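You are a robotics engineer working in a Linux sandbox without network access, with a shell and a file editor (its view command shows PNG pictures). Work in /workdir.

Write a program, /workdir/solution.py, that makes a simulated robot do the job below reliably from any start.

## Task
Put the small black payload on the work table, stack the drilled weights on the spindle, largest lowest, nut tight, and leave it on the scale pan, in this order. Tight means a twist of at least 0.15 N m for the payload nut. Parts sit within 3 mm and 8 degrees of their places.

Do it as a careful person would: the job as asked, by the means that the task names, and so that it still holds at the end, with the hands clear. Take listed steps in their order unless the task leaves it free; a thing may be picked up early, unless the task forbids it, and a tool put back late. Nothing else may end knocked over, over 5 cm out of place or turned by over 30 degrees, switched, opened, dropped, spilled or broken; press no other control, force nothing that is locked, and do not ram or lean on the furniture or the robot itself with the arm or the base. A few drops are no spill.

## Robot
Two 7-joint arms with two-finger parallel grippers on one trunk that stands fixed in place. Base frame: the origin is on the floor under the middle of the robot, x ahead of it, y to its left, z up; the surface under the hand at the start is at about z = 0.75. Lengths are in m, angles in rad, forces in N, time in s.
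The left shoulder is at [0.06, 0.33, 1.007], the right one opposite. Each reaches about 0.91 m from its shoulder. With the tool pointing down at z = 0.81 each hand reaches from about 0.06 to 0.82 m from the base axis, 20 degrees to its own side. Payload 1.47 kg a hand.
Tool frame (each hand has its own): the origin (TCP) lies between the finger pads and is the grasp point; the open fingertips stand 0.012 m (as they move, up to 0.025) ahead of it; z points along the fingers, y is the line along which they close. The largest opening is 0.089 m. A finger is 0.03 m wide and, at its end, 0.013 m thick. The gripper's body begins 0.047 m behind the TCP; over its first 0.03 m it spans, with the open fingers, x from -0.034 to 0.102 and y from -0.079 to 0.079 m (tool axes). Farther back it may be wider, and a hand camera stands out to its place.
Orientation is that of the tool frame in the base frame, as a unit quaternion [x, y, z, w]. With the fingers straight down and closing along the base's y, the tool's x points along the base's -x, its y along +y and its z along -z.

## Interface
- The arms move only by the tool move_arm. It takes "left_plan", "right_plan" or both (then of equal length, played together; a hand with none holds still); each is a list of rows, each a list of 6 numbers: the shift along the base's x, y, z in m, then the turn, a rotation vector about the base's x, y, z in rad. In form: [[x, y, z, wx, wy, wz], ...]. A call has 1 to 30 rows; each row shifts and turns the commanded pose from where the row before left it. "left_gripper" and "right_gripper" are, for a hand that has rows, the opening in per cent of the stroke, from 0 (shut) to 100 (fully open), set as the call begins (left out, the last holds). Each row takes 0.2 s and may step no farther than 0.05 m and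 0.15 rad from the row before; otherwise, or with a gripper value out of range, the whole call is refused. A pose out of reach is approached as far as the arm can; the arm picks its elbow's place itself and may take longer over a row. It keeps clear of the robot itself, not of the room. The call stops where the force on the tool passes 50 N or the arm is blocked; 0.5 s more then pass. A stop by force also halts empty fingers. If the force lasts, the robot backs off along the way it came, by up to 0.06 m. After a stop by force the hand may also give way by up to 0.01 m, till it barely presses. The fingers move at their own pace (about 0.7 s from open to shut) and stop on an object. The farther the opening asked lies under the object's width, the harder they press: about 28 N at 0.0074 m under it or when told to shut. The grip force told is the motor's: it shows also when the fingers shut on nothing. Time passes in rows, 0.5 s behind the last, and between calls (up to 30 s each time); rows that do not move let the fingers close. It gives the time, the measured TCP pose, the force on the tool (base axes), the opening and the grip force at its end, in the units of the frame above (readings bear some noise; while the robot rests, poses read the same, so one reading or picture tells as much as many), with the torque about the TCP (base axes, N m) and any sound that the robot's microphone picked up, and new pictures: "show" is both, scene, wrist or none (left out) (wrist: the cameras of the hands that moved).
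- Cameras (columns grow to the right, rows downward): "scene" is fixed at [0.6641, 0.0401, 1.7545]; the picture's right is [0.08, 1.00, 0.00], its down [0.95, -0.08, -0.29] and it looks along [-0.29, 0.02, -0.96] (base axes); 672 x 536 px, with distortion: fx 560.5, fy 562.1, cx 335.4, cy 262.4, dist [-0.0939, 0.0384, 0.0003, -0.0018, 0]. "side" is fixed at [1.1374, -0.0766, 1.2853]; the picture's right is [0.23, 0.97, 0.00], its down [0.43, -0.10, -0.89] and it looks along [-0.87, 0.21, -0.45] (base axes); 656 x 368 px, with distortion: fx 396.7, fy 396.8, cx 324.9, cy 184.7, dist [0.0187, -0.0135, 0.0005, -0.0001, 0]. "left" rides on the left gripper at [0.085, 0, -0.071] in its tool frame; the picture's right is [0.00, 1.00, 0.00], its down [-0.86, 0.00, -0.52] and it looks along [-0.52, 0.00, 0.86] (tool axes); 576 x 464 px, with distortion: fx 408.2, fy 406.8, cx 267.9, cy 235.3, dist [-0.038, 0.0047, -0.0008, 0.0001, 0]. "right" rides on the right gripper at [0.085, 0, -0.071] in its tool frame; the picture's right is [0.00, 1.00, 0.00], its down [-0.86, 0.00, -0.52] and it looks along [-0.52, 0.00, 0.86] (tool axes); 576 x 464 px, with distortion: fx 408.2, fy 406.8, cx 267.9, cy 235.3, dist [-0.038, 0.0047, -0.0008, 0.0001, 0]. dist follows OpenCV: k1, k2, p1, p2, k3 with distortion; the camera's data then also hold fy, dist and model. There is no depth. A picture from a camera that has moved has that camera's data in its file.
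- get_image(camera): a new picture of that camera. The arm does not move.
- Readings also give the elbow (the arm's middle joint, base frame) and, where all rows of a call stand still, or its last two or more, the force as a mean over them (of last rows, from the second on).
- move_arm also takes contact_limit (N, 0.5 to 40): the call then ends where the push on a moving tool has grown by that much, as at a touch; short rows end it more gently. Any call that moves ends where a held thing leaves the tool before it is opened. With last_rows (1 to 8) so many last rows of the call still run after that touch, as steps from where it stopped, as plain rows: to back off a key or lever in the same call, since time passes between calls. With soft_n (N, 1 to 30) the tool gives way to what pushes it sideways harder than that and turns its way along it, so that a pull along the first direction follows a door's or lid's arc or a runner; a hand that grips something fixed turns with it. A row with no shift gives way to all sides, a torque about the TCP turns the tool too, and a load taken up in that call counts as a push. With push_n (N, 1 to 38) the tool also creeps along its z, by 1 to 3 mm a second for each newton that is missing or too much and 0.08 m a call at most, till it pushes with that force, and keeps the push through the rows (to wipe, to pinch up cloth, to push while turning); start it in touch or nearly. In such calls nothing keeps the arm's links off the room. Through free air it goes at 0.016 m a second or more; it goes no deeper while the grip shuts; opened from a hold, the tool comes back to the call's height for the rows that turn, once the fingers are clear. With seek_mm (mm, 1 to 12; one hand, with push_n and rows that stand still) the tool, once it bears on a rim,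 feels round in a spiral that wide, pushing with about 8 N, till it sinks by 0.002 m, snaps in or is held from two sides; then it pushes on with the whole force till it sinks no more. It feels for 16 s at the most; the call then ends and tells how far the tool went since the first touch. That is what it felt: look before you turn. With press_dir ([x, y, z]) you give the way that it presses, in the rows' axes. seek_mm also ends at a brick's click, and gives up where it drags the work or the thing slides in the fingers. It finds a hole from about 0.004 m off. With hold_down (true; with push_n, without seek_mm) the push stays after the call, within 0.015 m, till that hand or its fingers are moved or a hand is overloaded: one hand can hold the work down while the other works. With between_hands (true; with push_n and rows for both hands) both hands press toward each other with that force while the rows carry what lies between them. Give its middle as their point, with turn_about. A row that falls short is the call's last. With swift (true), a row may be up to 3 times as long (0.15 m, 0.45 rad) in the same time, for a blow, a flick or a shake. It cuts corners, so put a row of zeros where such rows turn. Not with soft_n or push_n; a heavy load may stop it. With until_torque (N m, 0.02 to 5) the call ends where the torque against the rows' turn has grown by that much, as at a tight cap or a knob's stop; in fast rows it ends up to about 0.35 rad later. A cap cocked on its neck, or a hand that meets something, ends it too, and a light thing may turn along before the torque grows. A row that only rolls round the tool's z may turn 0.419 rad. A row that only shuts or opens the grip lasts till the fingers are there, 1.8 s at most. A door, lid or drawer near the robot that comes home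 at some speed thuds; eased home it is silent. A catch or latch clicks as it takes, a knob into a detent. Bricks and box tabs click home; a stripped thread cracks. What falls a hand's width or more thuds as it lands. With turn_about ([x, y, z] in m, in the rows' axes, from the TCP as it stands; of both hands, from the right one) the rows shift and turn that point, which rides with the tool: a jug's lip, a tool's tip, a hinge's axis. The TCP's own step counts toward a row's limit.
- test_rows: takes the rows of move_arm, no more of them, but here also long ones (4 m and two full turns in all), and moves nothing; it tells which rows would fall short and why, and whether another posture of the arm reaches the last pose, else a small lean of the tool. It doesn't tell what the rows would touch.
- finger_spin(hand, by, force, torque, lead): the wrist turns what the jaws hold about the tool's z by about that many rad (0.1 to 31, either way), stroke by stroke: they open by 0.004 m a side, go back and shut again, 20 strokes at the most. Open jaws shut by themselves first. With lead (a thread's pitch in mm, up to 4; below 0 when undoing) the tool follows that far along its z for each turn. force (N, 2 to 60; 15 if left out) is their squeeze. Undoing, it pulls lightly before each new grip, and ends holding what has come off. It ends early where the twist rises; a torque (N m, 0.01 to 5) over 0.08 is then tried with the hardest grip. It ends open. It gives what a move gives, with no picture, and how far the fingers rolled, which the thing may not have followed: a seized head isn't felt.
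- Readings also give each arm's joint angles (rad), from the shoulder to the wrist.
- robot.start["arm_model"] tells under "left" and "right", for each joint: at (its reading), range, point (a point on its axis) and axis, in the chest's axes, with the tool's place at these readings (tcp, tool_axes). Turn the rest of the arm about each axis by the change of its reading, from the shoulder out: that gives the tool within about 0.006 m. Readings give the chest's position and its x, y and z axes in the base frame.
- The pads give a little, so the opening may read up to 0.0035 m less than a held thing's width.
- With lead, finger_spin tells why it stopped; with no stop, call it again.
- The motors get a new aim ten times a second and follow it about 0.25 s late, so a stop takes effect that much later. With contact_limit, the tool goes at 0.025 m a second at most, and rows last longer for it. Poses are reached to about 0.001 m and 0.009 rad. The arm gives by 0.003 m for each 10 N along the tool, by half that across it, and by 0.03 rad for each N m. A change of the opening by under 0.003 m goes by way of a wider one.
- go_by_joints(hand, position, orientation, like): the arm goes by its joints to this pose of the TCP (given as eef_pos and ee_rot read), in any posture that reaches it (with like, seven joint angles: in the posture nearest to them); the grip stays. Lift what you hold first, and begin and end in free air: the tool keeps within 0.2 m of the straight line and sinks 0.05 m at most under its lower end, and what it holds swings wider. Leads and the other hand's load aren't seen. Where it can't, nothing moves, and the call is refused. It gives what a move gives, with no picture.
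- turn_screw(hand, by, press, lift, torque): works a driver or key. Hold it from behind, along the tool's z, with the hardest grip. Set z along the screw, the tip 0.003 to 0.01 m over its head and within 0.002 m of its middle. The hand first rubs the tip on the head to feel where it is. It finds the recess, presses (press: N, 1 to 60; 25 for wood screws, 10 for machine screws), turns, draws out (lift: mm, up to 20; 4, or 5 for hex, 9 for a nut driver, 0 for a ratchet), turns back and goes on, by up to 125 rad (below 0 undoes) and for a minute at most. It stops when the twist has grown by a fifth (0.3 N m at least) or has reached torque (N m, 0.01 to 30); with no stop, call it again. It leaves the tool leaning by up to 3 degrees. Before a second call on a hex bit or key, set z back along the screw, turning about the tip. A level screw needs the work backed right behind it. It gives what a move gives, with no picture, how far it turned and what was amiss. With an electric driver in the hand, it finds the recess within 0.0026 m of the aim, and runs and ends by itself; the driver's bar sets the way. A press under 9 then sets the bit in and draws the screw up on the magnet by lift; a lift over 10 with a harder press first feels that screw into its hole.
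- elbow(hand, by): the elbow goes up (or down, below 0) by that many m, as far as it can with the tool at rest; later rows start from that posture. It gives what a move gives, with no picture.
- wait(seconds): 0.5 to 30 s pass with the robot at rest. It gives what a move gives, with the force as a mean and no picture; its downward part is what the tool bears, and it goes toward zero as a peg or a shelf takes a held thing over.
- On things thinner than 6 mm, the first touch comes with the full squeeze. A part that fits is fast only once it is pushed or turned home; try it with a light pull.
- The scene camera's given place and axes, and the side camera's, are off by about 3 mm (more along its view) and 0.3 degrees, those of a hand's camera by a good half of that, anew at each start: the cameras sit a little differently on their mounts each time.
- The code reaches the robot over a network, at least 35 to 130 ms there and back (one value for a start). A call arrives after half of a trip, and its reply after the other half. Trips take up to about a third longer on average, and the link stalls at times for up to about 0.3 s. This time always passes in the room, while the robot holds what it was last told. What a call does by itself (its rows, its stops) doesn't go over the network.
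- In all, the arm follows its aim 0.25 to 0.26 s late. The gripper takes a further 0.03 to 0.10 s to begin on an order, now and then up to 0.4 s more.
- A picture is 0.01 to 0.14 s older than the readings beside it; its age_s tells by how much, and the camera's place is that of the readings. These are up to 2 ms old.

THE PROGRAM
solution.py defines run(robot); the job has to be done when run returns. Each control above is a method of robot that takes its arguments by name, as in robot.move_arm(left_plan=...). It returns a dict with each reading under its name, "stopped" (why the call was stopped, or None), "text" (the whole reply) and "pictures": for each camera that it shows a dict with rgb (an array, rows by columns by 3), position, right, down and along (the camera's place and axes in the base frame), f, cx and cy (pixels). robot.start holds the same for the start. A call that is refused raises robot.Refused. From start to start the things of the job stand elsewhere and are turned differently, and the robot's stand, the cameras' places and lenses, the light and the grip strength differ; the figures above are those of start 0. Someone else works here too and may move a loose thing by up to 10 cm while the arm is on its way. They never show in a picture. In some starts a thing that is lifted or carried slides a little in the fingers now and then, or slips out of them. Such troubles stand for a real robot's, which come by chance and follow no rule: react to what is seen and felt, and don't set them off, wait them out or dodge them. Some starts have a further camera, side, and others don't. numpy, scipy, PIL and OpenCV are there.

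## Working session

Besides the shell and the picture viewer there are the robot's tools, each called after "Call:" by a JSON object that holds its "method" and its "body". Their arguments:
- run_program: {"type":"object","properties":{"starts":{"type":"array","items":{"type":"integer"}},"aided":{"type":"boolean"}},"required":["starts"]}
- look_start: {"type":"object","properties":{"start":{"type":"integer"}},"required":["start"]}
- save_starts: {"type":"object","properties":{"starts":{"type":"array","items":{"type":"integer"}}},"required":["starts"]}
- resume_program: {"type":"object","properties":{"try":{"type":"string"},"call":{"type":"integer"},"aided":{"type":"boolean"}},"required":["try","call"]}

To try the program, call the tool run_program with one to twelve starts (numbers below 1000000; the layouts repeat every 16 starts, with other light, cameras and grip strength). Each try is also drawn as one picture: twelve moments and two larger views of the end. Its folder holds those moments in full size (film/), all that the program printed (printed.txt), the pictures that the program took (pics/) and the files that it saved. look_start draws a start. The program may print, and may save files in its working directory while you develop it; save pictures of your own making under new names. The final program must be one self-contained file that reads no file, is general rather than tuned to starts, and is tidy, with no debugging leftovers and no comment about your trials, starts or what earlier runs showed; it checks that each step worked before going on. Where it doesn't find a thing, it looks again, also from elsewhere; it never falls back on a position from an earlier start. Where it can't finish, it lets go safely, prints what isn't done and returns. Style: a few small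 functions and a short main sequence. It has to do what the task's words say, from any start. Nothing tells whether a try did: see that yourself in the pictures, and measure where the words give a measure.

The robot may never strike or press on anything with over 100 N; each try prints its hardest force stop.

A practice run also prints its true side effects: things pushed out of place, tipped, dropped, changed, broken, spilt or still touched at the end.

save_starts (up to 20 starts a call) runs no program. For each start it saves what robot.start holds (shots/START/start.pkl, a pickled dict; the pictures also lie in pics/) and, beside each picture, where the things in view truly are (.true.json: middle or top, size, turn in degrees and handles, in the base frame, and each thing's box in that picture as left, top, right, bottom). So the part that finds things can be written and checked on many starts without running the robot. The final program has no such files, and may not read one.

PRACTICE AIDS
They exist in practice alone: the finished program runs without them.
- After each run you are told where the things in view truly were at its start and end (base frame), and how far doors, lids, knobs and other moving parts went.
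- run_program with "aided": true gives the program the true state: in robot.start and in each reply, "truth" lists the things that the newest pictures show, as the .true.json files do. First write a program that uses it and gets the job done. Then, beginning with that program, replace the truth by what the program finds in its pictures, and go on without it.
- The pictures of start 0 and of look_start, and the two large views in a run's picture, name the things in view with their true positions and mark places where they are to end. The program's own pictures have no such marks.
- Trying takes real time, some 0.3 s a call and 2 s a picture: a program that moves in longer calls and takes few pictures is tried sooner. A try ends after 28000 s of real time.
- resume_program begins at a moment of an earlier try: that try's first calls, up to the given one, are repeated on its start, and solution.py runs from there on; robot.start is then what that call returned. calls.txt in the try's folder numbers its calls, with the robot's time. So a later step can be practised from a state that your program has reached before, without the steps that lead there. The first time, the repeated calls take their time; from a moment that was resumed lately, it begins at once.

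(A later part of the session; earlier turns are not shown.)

```bash
cd /workdir; cat src/job.py
```

```text
def first(options, complaint):
    for option in options:
        return option
    raise Trouble(complaint)


class Bench:
    """The two arms, and what is known of the things on the table."""

    def __init__(self, robot):
        self.robot = robot
        self.right, self.left = self.arms = Arm(robot, "right"), Arm(robot, "left")
        self.table, self.pan_spot, self.places, self.missed, self.spoiled = None, None, {}, set(), []

    def use(self, arm):
        for other in self.arms:
            if other is not arm:
                other.park()
        arm.rise(HOVER)
        return arm

    def surveys(self):
        """More and more pictures of the table, from new places each time."""
        views = []
        for shift in ([0, 0, 0], [0.05, 0.04, -0.04], [0.02, -0.06, -0.05]):
            for arm in self.arms:
                for pose in (shifted(pose, shift) for pose in LOOKOUTS[arm.side]):
                    if arm.reaches(pose):
                        self.use(arm).travel(pose)
                        views.append(arm.look())
            views.append(View(self.robot.get_image(camera="scene")["pictures"]["scene"]))
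            yield views

    def spot(self, views, part, expected=None):
        """Find the part and note its place. One that was lost may have fallen over, or on to the pan."""
        def allowed(seen):
            if seen.lean or part in (STACK, BOLTED):
                likely = self.room(seen.foot + 0.01 * UP, part) > -0.005
            else:
                likely = seen.score > SURE or expected is not None and apart(seen.foot, expected) < 0.015
            taken = any(apart(seen.foot, at.foot) < 0.02 for other, at in self.places.items() if other is not part)
            return likely and not taken and self.table.on_scale(seen.foot) == (seen.foot[2] > CLUTTER_TOP)

        lost = part in self.missed | self.left.dropped | self.right.dropped
        levels = [TABLE, PAN] if lost or part in (PAYLOAD, BOLTED) else [TABLE]
        seen = find(views, part, levels, allowed, lost and part in (PAYLOAD, *SEATS))
        if seen:
            self.places[part] = seen
        return seen

    def spot_again(self, view, part, expected=None):
        former = self.places.pop(part, None)
        return self.spot([view], part, former.foot if former else expected)

    def locate(self, part):
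        for views in [] if part in self.places else self.surveys():
            if self.spot(views, part):
                break
            self.missed.add(part)
        if part not in self.places:
            raise Trouble(f"the {part.name} is nowhere to be seen")
        return self.places[part]

    def room(self, points, but=None):
        """How far, sideways, each point is from anything that stands as high as it."""
        things = [(top, distance[self.table.cell(points)]) for top, distance in self.table.levels]
        things += [(seen.foot[2] + max(part.height, part.top), apart(points, seen.foot) - 1.15 * part.radius)
                   for part, seen in self.places.items() if part is not but]
        return np.min([np.where(points[..., 2] < top + 0.005, gap, 1) for top, gap in things], 0)

    def free_room(self, feet, but=None):
        return np.minimum(self.room(feet, but), self.table.inside[self.table.cell(feet)])

    def hand_room(self, pose, opening, but=None):
        return self.room(pose.position + hand_outline(opening) @ orientation(pose).T, but).min()

    def ranked(self, options, part, but):
        """Of the (arm, pose, cost) options, those within reach: roomy, easy and not yet failed ones first."""
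        def merit(option):
            arm, pose, cost = option
            room = self.hand_room(pose, arm.opening(part), but)
            failed = sum(apart(at, pose.position) < 0.04 and np.cos(yaw - pose.yaw) > 0.7 for at, yaw in self.spoiled)
            ease = 0.001 * np.cos(pose.yaw - arm.yaw) - 0.002 * arm.parked
            return min(room, 0.012) - cost + ease - 0.015 * failed / (failed + 1)

        options = sorted(options, key=merit, reverse=True)
        return ((arm, pose) for arm, pose, _ in options if arm.reaches(pose, hover_over(pose)))

    def grip_for(self, part, looking=None):
        """The best arm and pose to grip the part. An arm that is `looking` at it would rather stay."""
        def option(arm, yaw, tilt, aside):
            pose = grip_pose(part, foot + aside * unit(yaw), yaw, tilt)
            hard_to_turn = lying * np.cos(yaw - seen.yaw) + (seen.lean > 0 and arm is self.right)
            stays = arm is looking and arm.is_over(pose)
            return arm, pose, max(0.025 * tilt, -0.04 * tilt) + 0.7 * abs(aside) + 0.005 * (hard_to_turn - stays)

        seen = self.locate(part)
        lying = 0 < seen.lean < 2
        foot = seen.foot + 0.015 * lying * unit(seen.yaw)
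        yaws = seen.yaw + np.radians(np.arange(0, 360, 180 if lying else 60 if part.hexagon else 20))
        options = starmap(option, product(self.arms, yaws, LOW_TILTS if seen.lean else TILTS, (0, 0.006, -0.006)))
        return first(self.ranked(options, part, part), f"no way to get at the {part.name}")

    def drop_poses(self, arm, foot, but=None):
        """Poses that bring the held part's foot to that place, the best first."""
        options = [(arm, arm.holding_at(foot, yaw), 0) for yaw in arm.yaw + np.radians(np.arange(0, 360, 20))]
        return (pose for _, pose in self.ranked(options, arm.held.part, but))

    def table_poses(self, arm, merit):
        """Poses that put the held part on the table, the places of the highest merit first."""
        feet = self.table.points[::2, ::2].reshape(-1, 3)
        feet = feet[abs(apart(feet, arm.shoulder) - 0.52) < 0.2 + 0.1 * abs(arm.held.tilt)]
        for foot in feet[np.argsort(0.03 * apart(feet, arm.position) - merit(feet))][:600]:
            yield from self.drop_poses(arm, foot)

    def turning_poses(self, arm, turn):
        """Poses that put the held part on the table, and leave the hand room to lean back that far."""
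        feet = self.table.points[::5, ::5].reshape(-1, 3)
        for clear, swing in product((0.05, 0.033), range(0, 180, 30)):
            for foot in sorted(feet[self.free_room(feet) > clear], key=partial(apart, arm.position)):
                for yaw in arm.bearing(foot) + np.pi + np.radians([swing, -swing]):
                    pose = arm.holding_at(foot, yaw)
                    stages = leaning_back(pose, turn)
                    ends = pose, at_height(stages[-1], pose.position[2])
                    if min(self.hand_room(end, arm.width + 0.016) for end in ends) > 0.005 and arm.follows(stages):
                        yield pose

    def open_ground(self, feet):
        return self.free_room(feet).clip(max=0.06)

    def skim(self, arm, goal):
        """Feel the way toward the goal, as far as the held part can go close over what it stood on."""
        rim = arm.held_foot() + 1.15 * arm.held.part.radius * unit(np.arange(8) * np.pi / 4)
        points = np.r_[arm.position + hand_outline(arm.width) @ arm.rotation.T, rim]
        shifts = np.linspace(0, 1, 25)[:, None] * (goal.position - arm.position) * [1, 1, 0]
        ends = [np.zeros(3)]
        for lift in (0.015, 0.03, 0.045):
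            ends += takewhile(lambda shift: self.room(points + shift).min() > 0.008
                              and arm.reaches(Pose(arm.position + shift, arm.yaw, arm.tilt)), shifts + lift * UP)
        end = arm.aim[0] + max(ends, key=lambda shift: np.hypot(*shift[:2]) - shift[2])
        arm.rise(end[2])
        arm.feel_to(end, limit=8, step=0.01)

    def carry(self, arm, goal, level):
        """Take the held part to a place over the goal: low at first, then at that level round the taller things."""
        self.skim(arm, goal)
        start, z = arm.position, level + arm.position[2] - arm.held_foot()[2]
        arm.rise(z)
        if apart(start, goal.position) > 0.08:
            vias = self.table.points[::4, ::4].reshape(-1, 3)
            share = np.linspace(0.2, 1, 12)[:, None, None]
            ways = np.concatenate([end + share * (vias - end) for end in (start, goal.position)])
            ways[..., 2] = level - 0.005
            room = np.minimum(self.room(ways), self.table.inside[self.table.cell(ways)] + 0.02)
            detour = np.hypot(apart(vias, start), apart(vias, goal.position))
            best = vias[np.argsort(0.1 * detour - np.minimum(room.min(0), 0.06))[:200]]
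            poses = (Pose(np.r_[via[:2], z], yaw, goal.tilt) for via in best for yaw in (arm.yaw, goal.yaw))
            arm.travel(first((pose for pose in poses if arm.reaches(pose)), "no way to carry it"))
        arm.travel(at_height(goal, z))


def approach(bench, part):
    """Bring an open hand over the part, looking again until the part stays where it was expected."""
    arm, pose = bench.grip_for(part)
    for _ in range(7):
        bench.use(arm).travel(hover_over(pose))
        arm.fingers(arm.opening(part))
        view = arm.look()
        looking = arm if bench.spot_again(view, part) else None
        if not looking:
            bench.spoiled.append((arm.position, arm.yaw))
        for other in SEATS.keys() & bench.places.keys() - {part}:
            bench.spot([view], other)
        arm, pose = bench.grip_for(part, looking)
        if arm is looking and arm.is_over(pose):
            return arm, pose
    raise Trouble(f"the {part.name} is not where it was seen")


def lower_round(arm, part, pose):
    arm.move(np.r_[pose.position[:2], arm.aim[0][2]], orientation(pose))
    if arm.feel_to(pose.position):
        raise Trouble(f"the hand touched something on its way to the {part.name}")


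def take_hold(bench, arm, part, tilt):
    """Shut the fingers on the part, and note how it sits in them."""
    foot, lean = bench.places[part].foot, bench.places[part].lean
    if not arm.grips(part.grip_width, 0.009 if lean else 0.0025):
        raise Trouble(f"the fingers missed the {part.name}")
    if part in SEATS and not lean:
        foot = fit_hole(arm.look(), part, foot, 0.004)
        if foot is None:
            raise Trouble(f"the {part.name} sits badly in the fingers")
    arm.held = Hold(part, arm.rotation.T @ (foot - arm.position), tilt)
    del bench.places[part]


def turn_over(bench, arm, part, pose):
    """Take a fallen part to where the hand has room to lean back, and turn it till it falls toward upright.
    One that could only be gripped from the wrong end is just laid there the other way round."""
    seen = bench.places[part]
    turn, wrong_end = np.radians(76 if seen.lean > 2 else 52), seen.lean < 2 and np.cos(pose.yaw - seen.yaw) > 0
    arm.fingers(part.grip_width + 0.02)
    lower_round(arm, part, pose)
    take_hold(bench, arm, part, pose.tilt)
    poses = (pose._replace(yaw=pose.yaw + np.pi * wrong_end) for pose in bench.turning_poses(arm, turn))
    pose = first((pose for pose in poses if bench.hand_room(pose, arm.width + 0.016) > 0.005
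                  and arm.reaches(pose, hover_over(pose))), f"no room to turn the {part.name} over")
    bench.carry(arm, pose, CLUTTER_TOP + 0.015)
    stages = leaning_back(pose, turn)[:1 if wrong_end else None]
    for stage in stages:
        arm.travel(stage)
    arm.let_go()
    for stage in stages[::-1] + [hover_over(pose)]:
        arm.travel(stage)
    bench.spot_again(arm.look(), part)


def pick(bench, part):
    """Grip the part, after setting it upright if it has fallen over."""
    for _ in range(6):
        arm, pose = approach(bench, part)
        if not bench.places[part].lean:
            lower_round(arm, part, pose)
            take_hold(bench, arm, part, pose.tilt)
            return arm
        turn_over(bench, arm, part, pose)
    raise Trouble(f"the {part.name} will not stand upright")


def sight_hold(arm, view):
    """The held part's foot in the tool's axes. A hole that has moved in the picture has mostly slid down."""
    part, foot = arm.held.part, arm.held_foot()
    seen = fit_hole(view, part, foot, 0.006)
    if seen is None:
        raise Trouble(f"the {part.name} has shifted in the fingers")
    ray = seen + part.top * UP - view.eye
    slope = apart(seen, view.eye) / -ray[2]
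    sunk = max(0, apart(foot, view.eye) - apart(seen, view.eye)) * slope / (slope ** 2 + 0.05)
    return arm.rotation.T @ (seen - sunk * ray / ray[2] - arm.position)


def set_down(bench, arm, level):
    """Lower the held part until it stands, let go of it, and see that it stays."""
    part = arm.held.part
    touched = arm.feel_to(arm.aim[0] + (level - 0.012 - arm.held_foot()[2]) * UP, limit=6)
    foot, slid_off_flats = arm.held_foot(), arm.width < part.grip_width - 0.005
    if not touched or foot[2] > level + 0.012 + slid_off_flats * part.height:
        bench.table.block(foot)
        raise Trouble(f"the {part.name} found no place to stand")
    arm.release()
    seen = bench.spot_again(arm.look(), part, foot)
    if not seen or seen.lean or apart(seen.foot, foot) > 0.02:
        raise Trouble(f"the {part.name} does not stand where it was put")


def put_on_table(bench, arm, merit):
    pose = first(bench.table_poses(arm, merit), f"no place for the {arm.held.part.name}")
    bench.carry(arm, pose, max(arm.held_foot()[2] + 0.015, CLUTTER_TOP + 0.015))
    set_down(bench, arm, TABLE)


def working_room(bench, feet):
    """The least margin that the spindle would have there, for both arms and a hand that turns over it."""
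    margins = [bench.free_room(feet, SPINDLE) - 0.045,
               bench.room(feet + (PAN - 0.01 - TABLE) * UP, PAYLOAD) - 0.06,
               bench.room(feet + (PAN + 0.03 - TABLE) * UP, PAYLOAD) - 0.105]
    return np.min(margins + [0.155 - abs(apart(feet, arm.shoulder) - 0.505) for arm in bench.arms], 0)


def work_spot(bench):
    """The spindle's own place if there is room enough round it, else a better one."""
    foot = bench.locate(SPINDLE).foot
    feet = np.r_[[foot], bench.table.points.reshape(-1, 3)]
    merit = np.minimum(working_room(bench, feet), 0.02) - 0.03 * apart(feet, foot)
    return foot if merit[0] > min(-0.005, merit.max() - 0.008) else feet[merit.argmax()]


def calibrate(bench, arm):
    """Find how the hand's camera sits on its mount, from views of the spindle's disc all round."""
    views, pixels, foot = [], [], bench.locate(SPINDLE).foot
    bench.use(arm).fingers(FULL_OPENING)
    for turn, ahead, z in CALIBRATION_VIEWS:
        yaw = arm.bearing(foot) + np.pi + turn
        arm.travel(at_height(Pose(foot - ahead * unit(yaw), yaw, 0), z))
        view = arm.look()
        seen = bench.spot_again(view, SPINDLE)
        if seen and apart(seen.foot, foot) > 0.012:
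            raise Trouble("the spindle is not where it was seen")
        if seen and seen.score > SURE:
            views.append(view)
            pixels.append(view.project(seen.foot + SPINDLE.height * UP))
        if len(views) == 5:
            break
    else:
        raise Trouble("the spindle cannot be made out")

    def misfit(unknowns):
        middle = np.r_[unknowns[6:], TABLE + SPINDLE.height]
        shown = [view.correct(unknowns[:6]).project(middle) for view in views]
        return np.r_[np.ravel(np.subtract(shown, pixels)) / 0.25, unknowns[:3] / 0.002, unknowns[3:6] / 0.003]

    best = least_squares(misfit, np.r_[np.zeros(6), foot[:2]], x_scale=0.002)
    if abs(best.fun).max() > 5:
        raise Trouble("the views of the spindle do not agree")
    arm.mount_error, arm.calibrated = best.x[:6], True
    bench.places[SPINDLE] = seen._replace(foot=np.r_[best.x[6:], TABLE])


def sight_rod(bench, arm, pose, base):
    """See the rod and the held part's hole in one picture. Gives the TCP's place with the part on the tip."""
    part, expected = arm.held.part, bench.places[base].foot
    height = ROD_TIP + 0.05 + arm.position[2] - arm.held_foot()[2]
    arm.move(np.r_[(expected + 0.03 * unit(pose.yaw))[:2], height], orientation(pose))
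    view = arm.look()
    seen = bench.spot_again(view, base)
    if not seen or apart(seen.foot, expected) > 0.015:
        raise Trouble("the spindle is not where it was seen")
    rod = seen.foot if base is SPINDLE else fit_rod(view, seen.foot, SEATS[part])
    return np.r_[rod[:2], ROD_TIP] - orientation(pose) @ sight_hold(arm, view)


def enters(arm, on_tip, depth):
    """Lower the held part over the rod's tip. Tells whether it went down that far."""
    arm.move(on_tip + 0.018 * UP)
    arm.feel_to(on_tip - 0.008 * UP, limit=3, step=0.002)
    if on_tip[2] - 0.0024 < arm.position[2]:
        return False
    if depth > 0.012:
        arm.feel_to(on_tip - (depth + 0.003) * UP)
    return depth < 0.012 or arm.position[2] < on_tip[2] - 0.012


def look_around(bench):
    bench.right.park()
    for views in bench.surveys():
        payload = find(views, PAYLOAD, [PAN])
        found = {part: find(views, part) for part in (SPINDLE, *SEATS)}
        if payload and all(found.values()):
            break
    if not payload:
        raise Trouble("the payload is nowhere to be seen")
    bench.places = {part: seen for part, seen in found.items() if seen}
    bench.table = Table(views + [View(bench.robot.start["pictures"]["scene"])], payload.foot, bench.places)
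    bench.places[PAYLOAD], bench.pan_spot = payload, payload.foot
    bench.left.wall = max(bench.left.wall, bench.table.left_edge) + 0.005


def clear_pan(bench):
    seen = bench.locate(PAYLOAD)
    if seen.lean or bench.table.on_scale(seen.foot):
        spot = work_spot(bench)
        put_on_table(bench, pick(bench, PAYLOAD),
                     lambda feet: np.minimum(bench.free_room(feet), apart(feet, spot) - 0.04).clip(max=0.08))


def ready_spindle(bench):
    spot = work_spot(bench)
    if apart(spot, bench.places[SPINDLE].foot) > 0:
        put_on_table(bench, pick(bench, SPINDLE), lambda feet: -apart(feet, spot))
    for arm in sorted(bench.arms, key=lambda arm: arm.parked):
        if not arm.calibrated:
            calibrate(bench, arm)


def slip_on(bench, part):
    """Pick the part up and let it down the rod."""
    base = SPINDLE if part is LARGE else STACK
    if base is SPINDLE:
        ready_spindle(bench)
    seat = np.r_[bench.locate(base).foot[:2], SEATS[part]]
    arm = pick(bench, part)
    pose = first(bench.drop_poses(arm, seat, base), "no way to reach the spindle")
    bench.carry(arm, pose, ROD_TIP + 0.03)
    for nudge in NUDGES @ unit(pose.yaw + np.array([0, np.pi / 2])):
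        if enters(arm, sight_rod(bench, arm, pose, base) + nudge, ROD_TIP - SEATS[part]):
            arm.release()
            bench.places[STACK] = bench.places.pop(base)
            return
        arm.rise(arm.position[2] + 0.025)
    raise Trouble(f"the {part.name} would not go on the rod")


def reach_nut(bench, stack):
    """Put the left hand's open fingers round the nut of the stack, the wrist wound back."""
    arm = bench.left
    for turn in (0, -1.5, -3, 0, -4.5):
        foot = bench.locate(stack).foot
        pose = grip_pose(stack, foot, arm.bearing(foot) + WOUND, 0)
        bench.use(arm).travel(hover_over(pose._replace(yaw=pose.yaw + turn)))
        arm.fingers(arm.opening(stack))
        seen = bench.spot_again(arm.look(), stack)
        if seen and np.linalg.norm(seen.foot - foot) < 0.01:
            pose = shifted(pose, seen.foot - foot)
            arm.travel(hover_over(pose))
            lower_round(arm, stack, pose)
            return pose
    raise Trouble("the stack is not where it was seen")


def turn_nut(bench):
    """Run the nut down, pressing the spindle to the table so that it stays behind."""
    arm, pose = bench.left, reach_nut(bench, STACK)
    for _ in range(STROKES):
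        if not arm.grips(NUT.grip_width):
            raise Trouble("the fingers missed the nut")
        arm.spin(-STROKE, push_n=10)
        arm.fingers(arm.opening(STACK))
        arm.move(pose.position)
        arm.spin(STROKE)
        arm.travel(pose)
    bench.places[BOLTED] = bench.places.pop(STACK)


def lift_stack(bench):
    """Take the stack up by its nut, unless the left hand has it already."""
    arm = bench.left
    if not arm.held:
        reach_nut(bench, BOLTED)
        take_hold(bench, arm, BOLTED, 0)
        arm.held = arm.held._replace(offset=arm.held.offset * [0, 0, 1])
        arm.rise(arm.position[2] + 0.02)
        if arm.load < 2.5:
            arm.held = Hold(NUT, arm.held.offset - (SEATS[NUT] - TABLE) * UP, 0)
            raise Trouble("the nut has not caught the thread")


def twist(arm):
    """Turn the nut till the twist between the hands is ample, or the fingers slide round it. Gives the most it was."""
    torques, most, wound = [0], 0, WOUND
    while wound > WOUND - STROKE and most < AMPLY_TIGHT and sum(torque > 0.1 for torque in torques) < 20:
        step = 0.05 if max(torques[-3:]) > 0.06 else 0.2
        reply, wound = arm.spin(-step), wound - step
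        torques.append((reply["left_wrist_torque"][2] - reply["right_wrist_torque"][2]) / 2)
        most = max(most, np.mean(torques[-2:]))
    return most


def tighten(bench):
    """Hold the lifted stack's disc with the right hand, and turn the nut against it with the left."""
    left, right = bench.left, bench.right
    if NUT in bench.places:
        slip_on(bench, NUT)
        turn_nut(bench)
    lift_stack(bench)
    bench.carry(left, Pose(MEETING, left.bearing(MEETING) + WOUND, 0), MEETING[2])
    hold, pose = left.held, Pose(left.aim[0], left.yaw, 0)
    grip = Pose(left.held_foot() + [0, -0.008, SPINDLE.height - 0.018], -np.pi / 2, np.pi / 2)
    right.travel(shifted(grip, [0, -0.1, 0.08]))
    right.fingers(0.066)
    right.move(grip.position + [0, -0.07, 0])
    try:
        if right.feel_to(grip.position) or not right.grips(2 * SPINDLE.radius):
            raise Trouble("the right hand missed the disc")
        for _ in range(4):
            most = twist(left)
            if most > TIGHT_ENOUGH:
                return print(f"The nut is tight: {most:.2f} N m.")
            left.fingers(left.opening(BOLTED))
            left.spin((pose.yaw - left.yaw) % (2 * np.pi))
            left.travel(pose)
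            left.fingers(0)
            left.held = hold
        raise Trouble("the nut does not get tight")
    finally:
        right.fingers(0.066)
        right.move(grip.position + [0, -0.07, 0])
        right.move(grip.position + [0, -0.1, 0.08])
        right.park()


def leave_on_pan(bench):
    arm = bench.left
    if arm.held or not bench.table.on_scale(bench.locate(BOLTED).foot):
        lift_stack(bench)
        bench.carry(arm, first(bench.drop_poses(arm, bench.pan_spot), "no way to reach the pan"), PAN + 0.06)
        set_down(bench, arm, PAN)


def free_hands(bench):
    """Put down what a hand holds, and take the hands up from the table."""
    for arm in bench.arms:
        if arm.held:
            put_on_table(bench, arm, bench.open_ground)
        elif not arm.parked:
            arm.fingers(arm.width + 0.009)
            arm.rise(HOVER)


def succeeds(bench, name, step):
    try:
        step(bench)
        return True
    except (Trouble, bench.robot.Refused) as trouble:
        print(f"Could not {name}: {trouble}.")
        return False


def achieves(bench, name, step):
    """Try a step several times, with free hands after each failure."""
    for _ in range(7):
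        if succeeds(bench, name, step):
            return True
        bench.spoiled += [(arm.position, arm.yaw) for arm in bench.arms]
        if not any(succeeds(bench, "free the hands", free_hands) for _ in range(3)):
            succeeds(bench, "let go", lambda bench: [arm.let_go() for arm in bench.arms if arm.held])
    return False


def run(robot):
    bench = Bench(robot)
    steps = [("look over the table", look_around), ("put the payload on the table", clear_pan),
             *((f"put the {part.name} on the spindle", partial(slip_on, part=part)) for part in SEATS),
             ("run the nut down", turn_nut), ("tighten the nut", tighten), ("leave the stack on the pan", leave_on_pan)]
    while steps and achieves(bench, *steps[0]):
        steps.pop(0)
    succeeds(bench, "take the hands away", lambda bench: [arm.park() for arm in bench.arms])
    print("Not done: " + "; ".join(name for name, _ in steps) + "." if steps else "Done.")
```

```bash
cd /workdir; cat src/dev.py tr.sh; cat src/scen_nut.py; ls runs/028*; cat runs/028*/printed.txt | tail -30; wc -l runs/028*/trace.txt
```

```text
# ---------------- dev harness ----------------
import pickle, time, traceback
_LOG = []; _TRUTH = {}; _TXT = []
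_NAMES = {'large weight': 'large drilled weight', 'medium weight': 'medium drilled weight', 'small weight': 'small drilled weight', 'nut': 'payload nut', 'spindle': 'payload spindle', 'payload': 'small black payload', 'stack': 'payload spindle', 'bolted stack': 'payload spindle'}
def _say(*a):
    _TXT.append(' '.join(str(x) for x in a))
class _Spy:
    def __init__(s, robot): s._r = robot; s.start = robot.start; s.Refused = robot.Refused; s.n = 0; s.t = 0
    def __getattr__(s, name):
        def f(**kw):
            s.n += 1
            try: r = getattr(s._r, name)(**kw)
            except s._r.Refused as e:
                _say('REFUSED', name, e); raise
            s.t = r.get('time', s.t)
            t = r.get('truth'); t = t.get('things', t) if isinstance(t, dict) else t
            if t and r.get('pictures'): _TRUTH.update({x['name']: x for x in t})
            keep = {k: v for k, v in r.items() if k not in ('pictures', 'truth')}
            _LOG.append(dict(n=s.n, name=name, kw=kw, r=keep, pics=r.get('pictures'), truth={x['name']: x for x in t or []} if r.get('pictures') else None))
            odd = [k for k in r if 'leant' in k or 'reach' in k or 'sound' in k or 'heard' in k]
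            if odd or (r.get('stopped') and 'contact_limit' not in kw): _say('  !', s.n, name, r.get('stopped'), [(k, r[k]) for k in odd])
            return r
        return f
def _wrap(name, show):
    g = globals(); f = g[name]
    def w(*a, **k):
        try: out = f(*a, **k)
        except Trouble as e:
            _say(f'{_SPY.n} t{_SPY.t:.0f} {name} TROUBLE {e}'); raise
        try: _say(f'{_SPY.n} t{_SPY.t:.0f} {name}', show(out, *a, **k))
        except Exception as e: _say(name, 'showfail', repr(e))
        return out
    g[name] = w
def _mm(v): return np.round(np.array(v) * 1000, 1).tolist()
def _err(part, foot):
    t = _TRUTH.get(_NAMES.get(part.name))
    return (_mm(foot[:2] - t['centre'][:2]), _mm(foot[2] - t['foot_top_z'][0]), t['tilt']) if t else ''
def _note(kind, **k): _LOG.append(dict(name='note', kind=kind, n=_SPY.n, **k))
def _s_look(o, b):
    _note('table', table=dict(vars(b.table)), places={p.name: tuple(s) for p, s in b.places.items()})
    return {p.name[:3]: (s.foot[:2].round(3).tolist(), round(float(s.score), 2)) for p, s in b.places.items()}, 'edge', round(b.table.left_edge, 3)
def _s_approach(o, b, part):
    arm, p = o
    room = b.room(p.position + hand_outline(arm.opening(part)) @ orientation(p).T, part).min()
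    return part.name[:3], arm.side[0], p.position.round(3), 'yaw', round(np.degrees(p.yaw) % 360), 'tilt', round(np.degrees(p.tilt)), 'room', _mm(room), _err(part, b.places[part].foot), 'lean', round(np.degrees(b.places[part].lean)), round(b.places[part].score, 2)
def _s_hold(o, b, arm, part, tilt):
    _note('pick', part=part.name, side=arm.side, mount=arm.mount_error, foot=arm.held_foot(), tilt=tilt, cam=arm.mount)
    return part.name[:3], _mm(arm.held.offset), _err(part, arm.held_foot())
def _s_rod(tip, b, arm, pose, base):
    off = _LAST['off']; rod = tip + orientation(pose) @ off; foot = arm.position + arm.rotation @ off
    _note('rod', part=arm.held.part.name, side=arm.side, mount=arm.mount_error, foot=foot, rod=rod, tilt=pose.tilt, cam=arm.mount, hexagon=b.places[base].foot)
    return _err(SPINDLE, rod)[:1], 'hex', _mm((rod - b.places[base].foot)[:2]), 'slid', _mm(off - arm.held.offset), _err(arm.held.part, foot)
_LAST = {}
_sh = sight_hold
def sight_hold(arm, view):
    _LAST['off'] = _sh(arm, view); return _LAST['off']
_wrap('look_around', _s_look); _wrap('approach', _s_approach); _wrap('take_hold', _s_hold); _wrap('sight_rod', _s_rod)
_wrap('put_on_table', lambda o, b, arm, m: arm.position.round(3))
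_wrap('calibrate', lambda o, b, arm: (arm.side, _mm(arm.mount_error), _err(SPINDLE, b.places[SPINDLE].foot)[:1]))
_wrap('enters', lambda o, arm, tip, depth: (bool(o), _mm(arm.position - tip), _mm(depth)))
_wrap('reach_nut', lambda o, b, st: _err(SPINDLE, b.places[st].foot))
_wrap('turn_over', lambda o, b, arm, part, pose: (part in b.places and round(b.places[part].lean, 1), _TRUTH[_NAMES[part.name]]))
_wrap('twist', lambda o, arm: round(o, 3))
for _n in ('slip_on', 'turn_nut', 'tighten', 'leave_on_pan', 'free_hands', 'clear_pan'): _wrap(_n, lambda o, *a, **k: '')
_sk = Bench.skim
def _skim(b, arm, goal):
    p = arm.position; _sk(b, arm, goal); _say('   skim', round(1000 * apart(p, arm.position)), 'lift', round(1000 * (arm.position - p)[2]), 'left', round(1000 * apart(goal.position, arm.position)))
Bench.skim = _skim
_run = run
def run(robot):
    global _SPY
    _SPY = _Spy(robot); t0 = time.process_time()
    try: _run(_SPY)
    except Exception: print(traceback.format_exc()[-900:])
    _say('cpu', round(time.process_time() - t0))
    open('trace.txt', 'w').write('\n'.join(_TXT).replace('np.float64', '').replace('array', '').replace("'", '').replace(', ', ',') + '\n')
    for e in _LOG:
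        for p in (e.get('pics') or {}).values(): p['rgb'] = cv2.imencode('.png', p['rgb'])[1]
    pickle.dump(_LOG, open('log.pkl', 'wb'))
#!/bin/sh
# tr.sh RUN [from] [count]
sed 's/name: [a-z ]*,//; s/size: [^]]*],//; s/,foot_top_z: [^]]*]//; s/TROUBLE/!!/' runs/$1/trace.txt | tail -n +${2:-2} | head -${3:-70} | grep -v "free_hands $" | cut -c1-150


def _flip(bench, part):
    bench.missed.add(part)
    for k in range(4):
        approach(bench, part)
        seen = bench.places[part]
        if _TRUTH['payload nut']['tilt'] > 170: return
        bench.places[part] = seen._replace(lean=np.pi) if not seen.lean else seen._replace(foot=seen.foot + (part.height) * unit(seen.yaw), yaw=seen.yaw + np.pi)
        arm, pose = bench.grip_for(part)
        bench.use(arm).travel(hover_over(pose))
        turn_over(bench, arm, part, pose)
_cp = clear_pan
def clear_pan(bench):
    _cp(bench); _flip(bench, NUT); _say(_TRUTH['payload nut'])
calls.txt
film
film.png
log.pkl
pics
printed.txt
solution.py
trace.txt
Could not tighten the nut: the nut has not caught the thread.
Could not free the hands: the nut found no place to stand.
Could not tighten the nut: the spindle is not where it was seen.
Could not tighten the nut: the spindle is not where it was seen.
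Could not tighten the nut: no way to reach the spindle.
Could not tighten the nut: no way to reach the spindle.
Could not tighten the nut: the spindle is not where it was seen.
Could not tighten the nut: the spindle is not where it was seen.
Not done: tighten the nut; leave the stack on the pan.
108 runs/028_start12/trace.txt
```

```bash
cd /workdir; ./tr.sh 028_start12 60 50; cat lg.py
```

```text
   skim 0 lift 0 left 83
304 t595 sight_rod !! the spindle is not where it was seen
304 t595 slip_on !! the spindle is not where it was seen
304 t595 tighten !! the spindle is not where it was seen
   skim 97 lift 16 left 0
311 t612 put_on_table [0.465 0.04  0.94 ]
336 t656 approach (nut,l,([0.467,0.04 ,0.78 ]),yaw,120,tilt,-8,room,12.0,([0.3,-0.9],0.0,180),lean,0,(0.98))
340 t667 take_hold (nut,[0.0,0.2,31.0],([-0.0,-0.1],0.0,180))
   skim 0 lift 0 left 66
345 t674 sight_rod !! the spindle is not where it was seen
345 t674 slip_on !! the spindle is not where it was seen
345 t674 tighten !! the spindle is not where it was seen
   skim 75 lift 15 left 1
352 t690 put_on_table [0.424 0.04  0.939]
377 t739 approach (nut,l,([0.424,0.046,0.78 ]),yaw,80,tilt,8,room,12.6,([-0.5,-1.3],0.0,180),lean,0,(0.94))
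381 t750 take_hold (nut,[-1.7,0.1,30.5],([-0.4,-0.3],0.0,180))
381 t750 slip_on !! no way to reach the spindle
381 t750 tighten !! no way to reach the spindle
   skim 0 lift 0 left 1
388 t761 put_on_table [0.424 0.047 0.94 ]
391 t764 approach (nut,l,([0.425,0.047,0.78 ]),yaw,80,tilt,8,room,12.6,([0.2,-0.3],0.0,180),lean,0,(0.95))
395 t775 take_hold (nut,[-1.3,0.2,30.8],([0.2,0.3],0.0,180))
395 t775 slip_on !! no way to reach the spindle
395 t775 tighten !! no way to reach the spindle
   skim 0 lift 0 left 0
402 t786 put_on_table [0.424 0.048 0.941]
405 t794 approach (nut,l,([0.427,0.032,0.782]),yaw,280,tilt,32,room,16.5,([0.6,0.5],0.0,180),lean,0,(0.93))
409 t805 take_hold (nut,[-5.7,0.2,32.8],([-0.2,0.1],0.0,180))
   skim 66 lift 14 left 454
416 t817 sight_rod !! the spindle is not where it was seen
416 t817 slip_on !! the spindle is not where it was seen
416 t817 tighten !! the spindle is not where it was seen
   skim 194 lift 15 left 1
423 t838 put_on_table [0.7   0.184 0.94 ]
448 t887 approach (nut,l,([0.713,0.188,0.778]),yaw,180,tilt,0,room,28.6,([0.4,-0.3],0.0,180),lean,0,(0.77))
452 t898 take_hold (nut,[-0.6,0.1,28.6],([-0.5,-0.3],0.0,180))
   skim 93 lift 15 left 226
459 t911 sight_rod !! the spindle is not where it was seen
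459 t911 slip_on !! the spindle is not where it was seen
459 t911 tighten !! the spindle is not where it was seen
   skim 19 lift 14 left 0
466 t928 put_on_table [0.424 0.044 0.939]
cpu 75
import pickle, numpy as np, cv2, sys
np.set_printoptions(suppress=True, linewidth=200, precision=4)
from scipy.spatial.transform import Rotation
def load(run):
    L = pickle.load(open(f'runs/{run}/log.pkl','rb'))
    return L
def calls(run): return {e['n']:e for e in load(run) if e['name']!='note'}
def pic(e, cam=None):
    p = dict(e['pics'][cam or list(e['pics'])[0]]); p['rgb']=cv2.imdecode(p['rgb'],1); return p
def yaw(q):
    R=Rotation.from_quat(q).as_matrix(); return np.degrees(np.arctan2(-R[0,1],R[1,1]))%360
def line(e, sides=('left','right')):
    r=e['r']; kw={k:v for k,v in e['kw'].items() if 'plan' not in k and k not in('like','orientation','position')}
    pl=[(k[0],len(v),np.sum(v,0).round(4).tolist()) for k,v in e['kw'].items() if 'plan' in k]
    s=f"{e['n']} t{r.get('time',0):.1f} {e['name'][:4]} {pl if pl else ''} {kw if kw else ''}"
    for a in sides:
        if a+'_eef_pos' in r: s+=f" |{a[0]} {r[a+'_eef_pos']} y{yaw(r[a+'_ee_rot']):.1f} F{r[a+'_ft_force']} T{r[a+'_wrist_torque']} w{r[a+'_gripper_width']} g{r[a+'_grip_force']}"
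    return s.replace(', ',',')+(' STOP' if r.get('stopped') else '')
if __name__=='__main__':
    C=calls(sys.argv[1]); a,b=int(sys.argv[2]),int(sys.argv[3]); sides={'l':('left',),'r':('right',),'b':('left','right')}[sys.argv[4]]
    for n in range(a,b+1):
        if n in C: print(line(C[n],sides))
```

View /workdir/runs/028_start12/film.png

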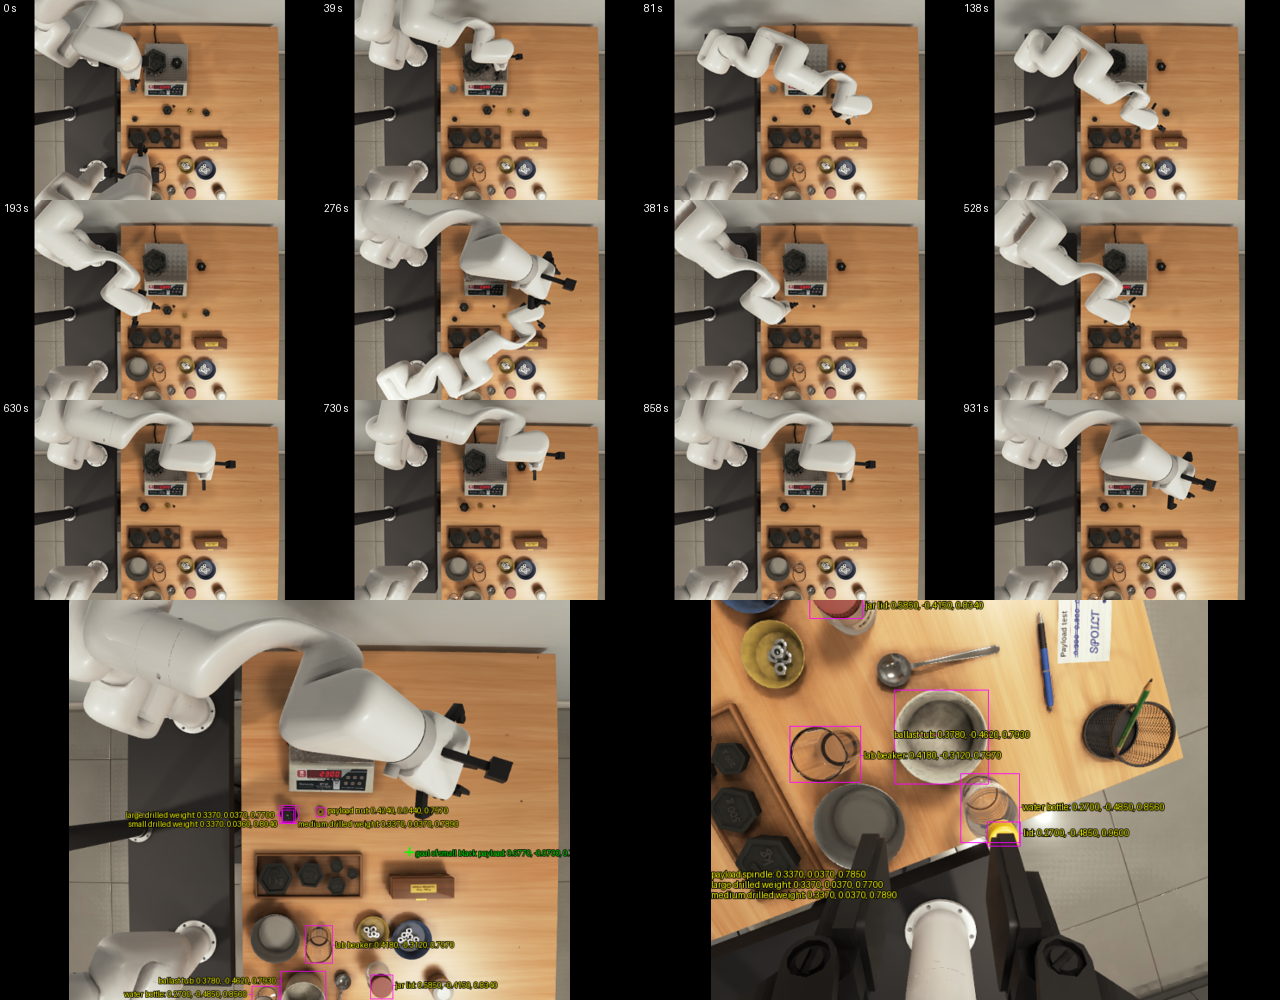

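```bash
cd /workdir; ./tr.sh 028_start12 36 25; cat t_dbg2.py off.py
```

```text
165 t320 take_hold (sma,[-0.1,0.2,28.3],([0.2,-0.5],0.0,0))
   skim 33 lift 15 left 54
171 t328 sight_rod (([-0.3,0.3],),hex,[-0.2,-0.5],slid,[0.0,0.1,0.2],([0.0,0.2],0.3,0))
174 t334 enters (True,[0.5,0.6,-22.8],23.0)
176 t337 slip_on 
179 t342 approach (nut,r,([ 0.56 ,-0.015, 0.778]),yaw,60,tilt,0,room,48.2,([-0.4,-0.6],0.0,180),lean,0,(0.94))
183 t354 take_hold (nut,[-1.0,0.2,27.7],([-0.6,0.0],0.0,180))
   skim 144 lift 16 left 86
190 t366 sight_rod (([-0.8,0.2],),hex,[-0.2,-0.8],slid,[0.0,0.0,0.0],([-1.1,-0.5],-0.1,180))
192 t371 enters (True,[-0.1,0.0,-8.6],10.0)
194 t374 slip_on 
201 t390 reach_nut ([0.5,0.4],0.0,0)
249 t490 turn_nut 
256 t502 reach_nut ([-1.1,1.8],0.0,0)
257 t503 take_hold (bol,[-0.3,0.5,86.9],([-1.1,1.8],0.0,0))
258 t503 tighten !! the nut has not caught the thread
   skim 0 lift 0 left 3
262 t514 put_on_table !! the nut found no place to stand
262 t514 free_hands !! the nut found no place to stand
   skim 90 lift 14 left 2
269 t529 put_on_table [0.423 0.036 0.94 ]
294 t575 approach (nut,l,([0.423,0.033,0.78 ]),yaw,100,tilt,-8,room,8.0,([0.6,-1.3],0.0,180),lean,0,(0.96))
298 t586 take_hold (nut,[0.0,0.1,31.0],([0.2,-0.2],0.0,180))
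   skim 0 lift 0 left 83
import sys; from lg import *
import clean as S
run=sys.argv[1]; part=getattr(S,sys.argv[2])
C=calls(run); ims=[]
for n in range(int(sys.argv[3]),int(sys.argv[4])):
    e=C.get(n)
    if not e or not e["pics"] or (len(sys.argv)>5 and "scene" in e["pics"]): continue
    p=pic(e); v=S.View(p); cam=list(e['pics'])[0]
    out=[(f.__name__[5:8],lv,s.foot[:2].round(3).tolist(),round(s.score,2),round(s.misfit*1000,1),round(s.lean,1)) for lv in (S.TABLE,S.PAN) for f in (S.find_upright,S.find_fallen) for s in f(v,part,lv)]
    print(n,cam,e['r'].get(cam+'_eef_pos'),str(out).replace('np.float64','').replace(' ',''))
    ims.append(cv2.resize(p['rgb'][...,::-1],(432,348)))
ims=ims[:6]+[ims[0]*0]*(6-len(ims[:6]))
cv2.imwrite('viz/dbg.png',np.vstack([np.hstack(ims[:3]),np.hstack(ims[3:6])]))
import pickle, glob, importlib, time; from lg import *
import clean as S
class Fake:
    Refused=RuntimeError
    def __init__(s,k): s.start=pickle.load(open(f'shots/{k%16}/start.pkl','rb'))
PARTS={p.name:p for p in (S.PAYLOAD,S.SPINDLE,*S.SEATS)}
def bench(run):
    k=int(run.split('start')[1]); b=S.Bench(Fake(k))
    T=[e for e in load(run) if e.get('kind')=='table'][0]
    b.table=S.Table.__new__(S.Table); vars(b.table).update(T['table'])
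    b.places={PARTS[n]:S.Sighting(*v) for n,v in T['places'].items()}; b.pan_spot=b.places[S.PAYLOAD].foot
    b.left.wall=max(b.left.wall,b.table.left_edge)+0.005
    return b
```

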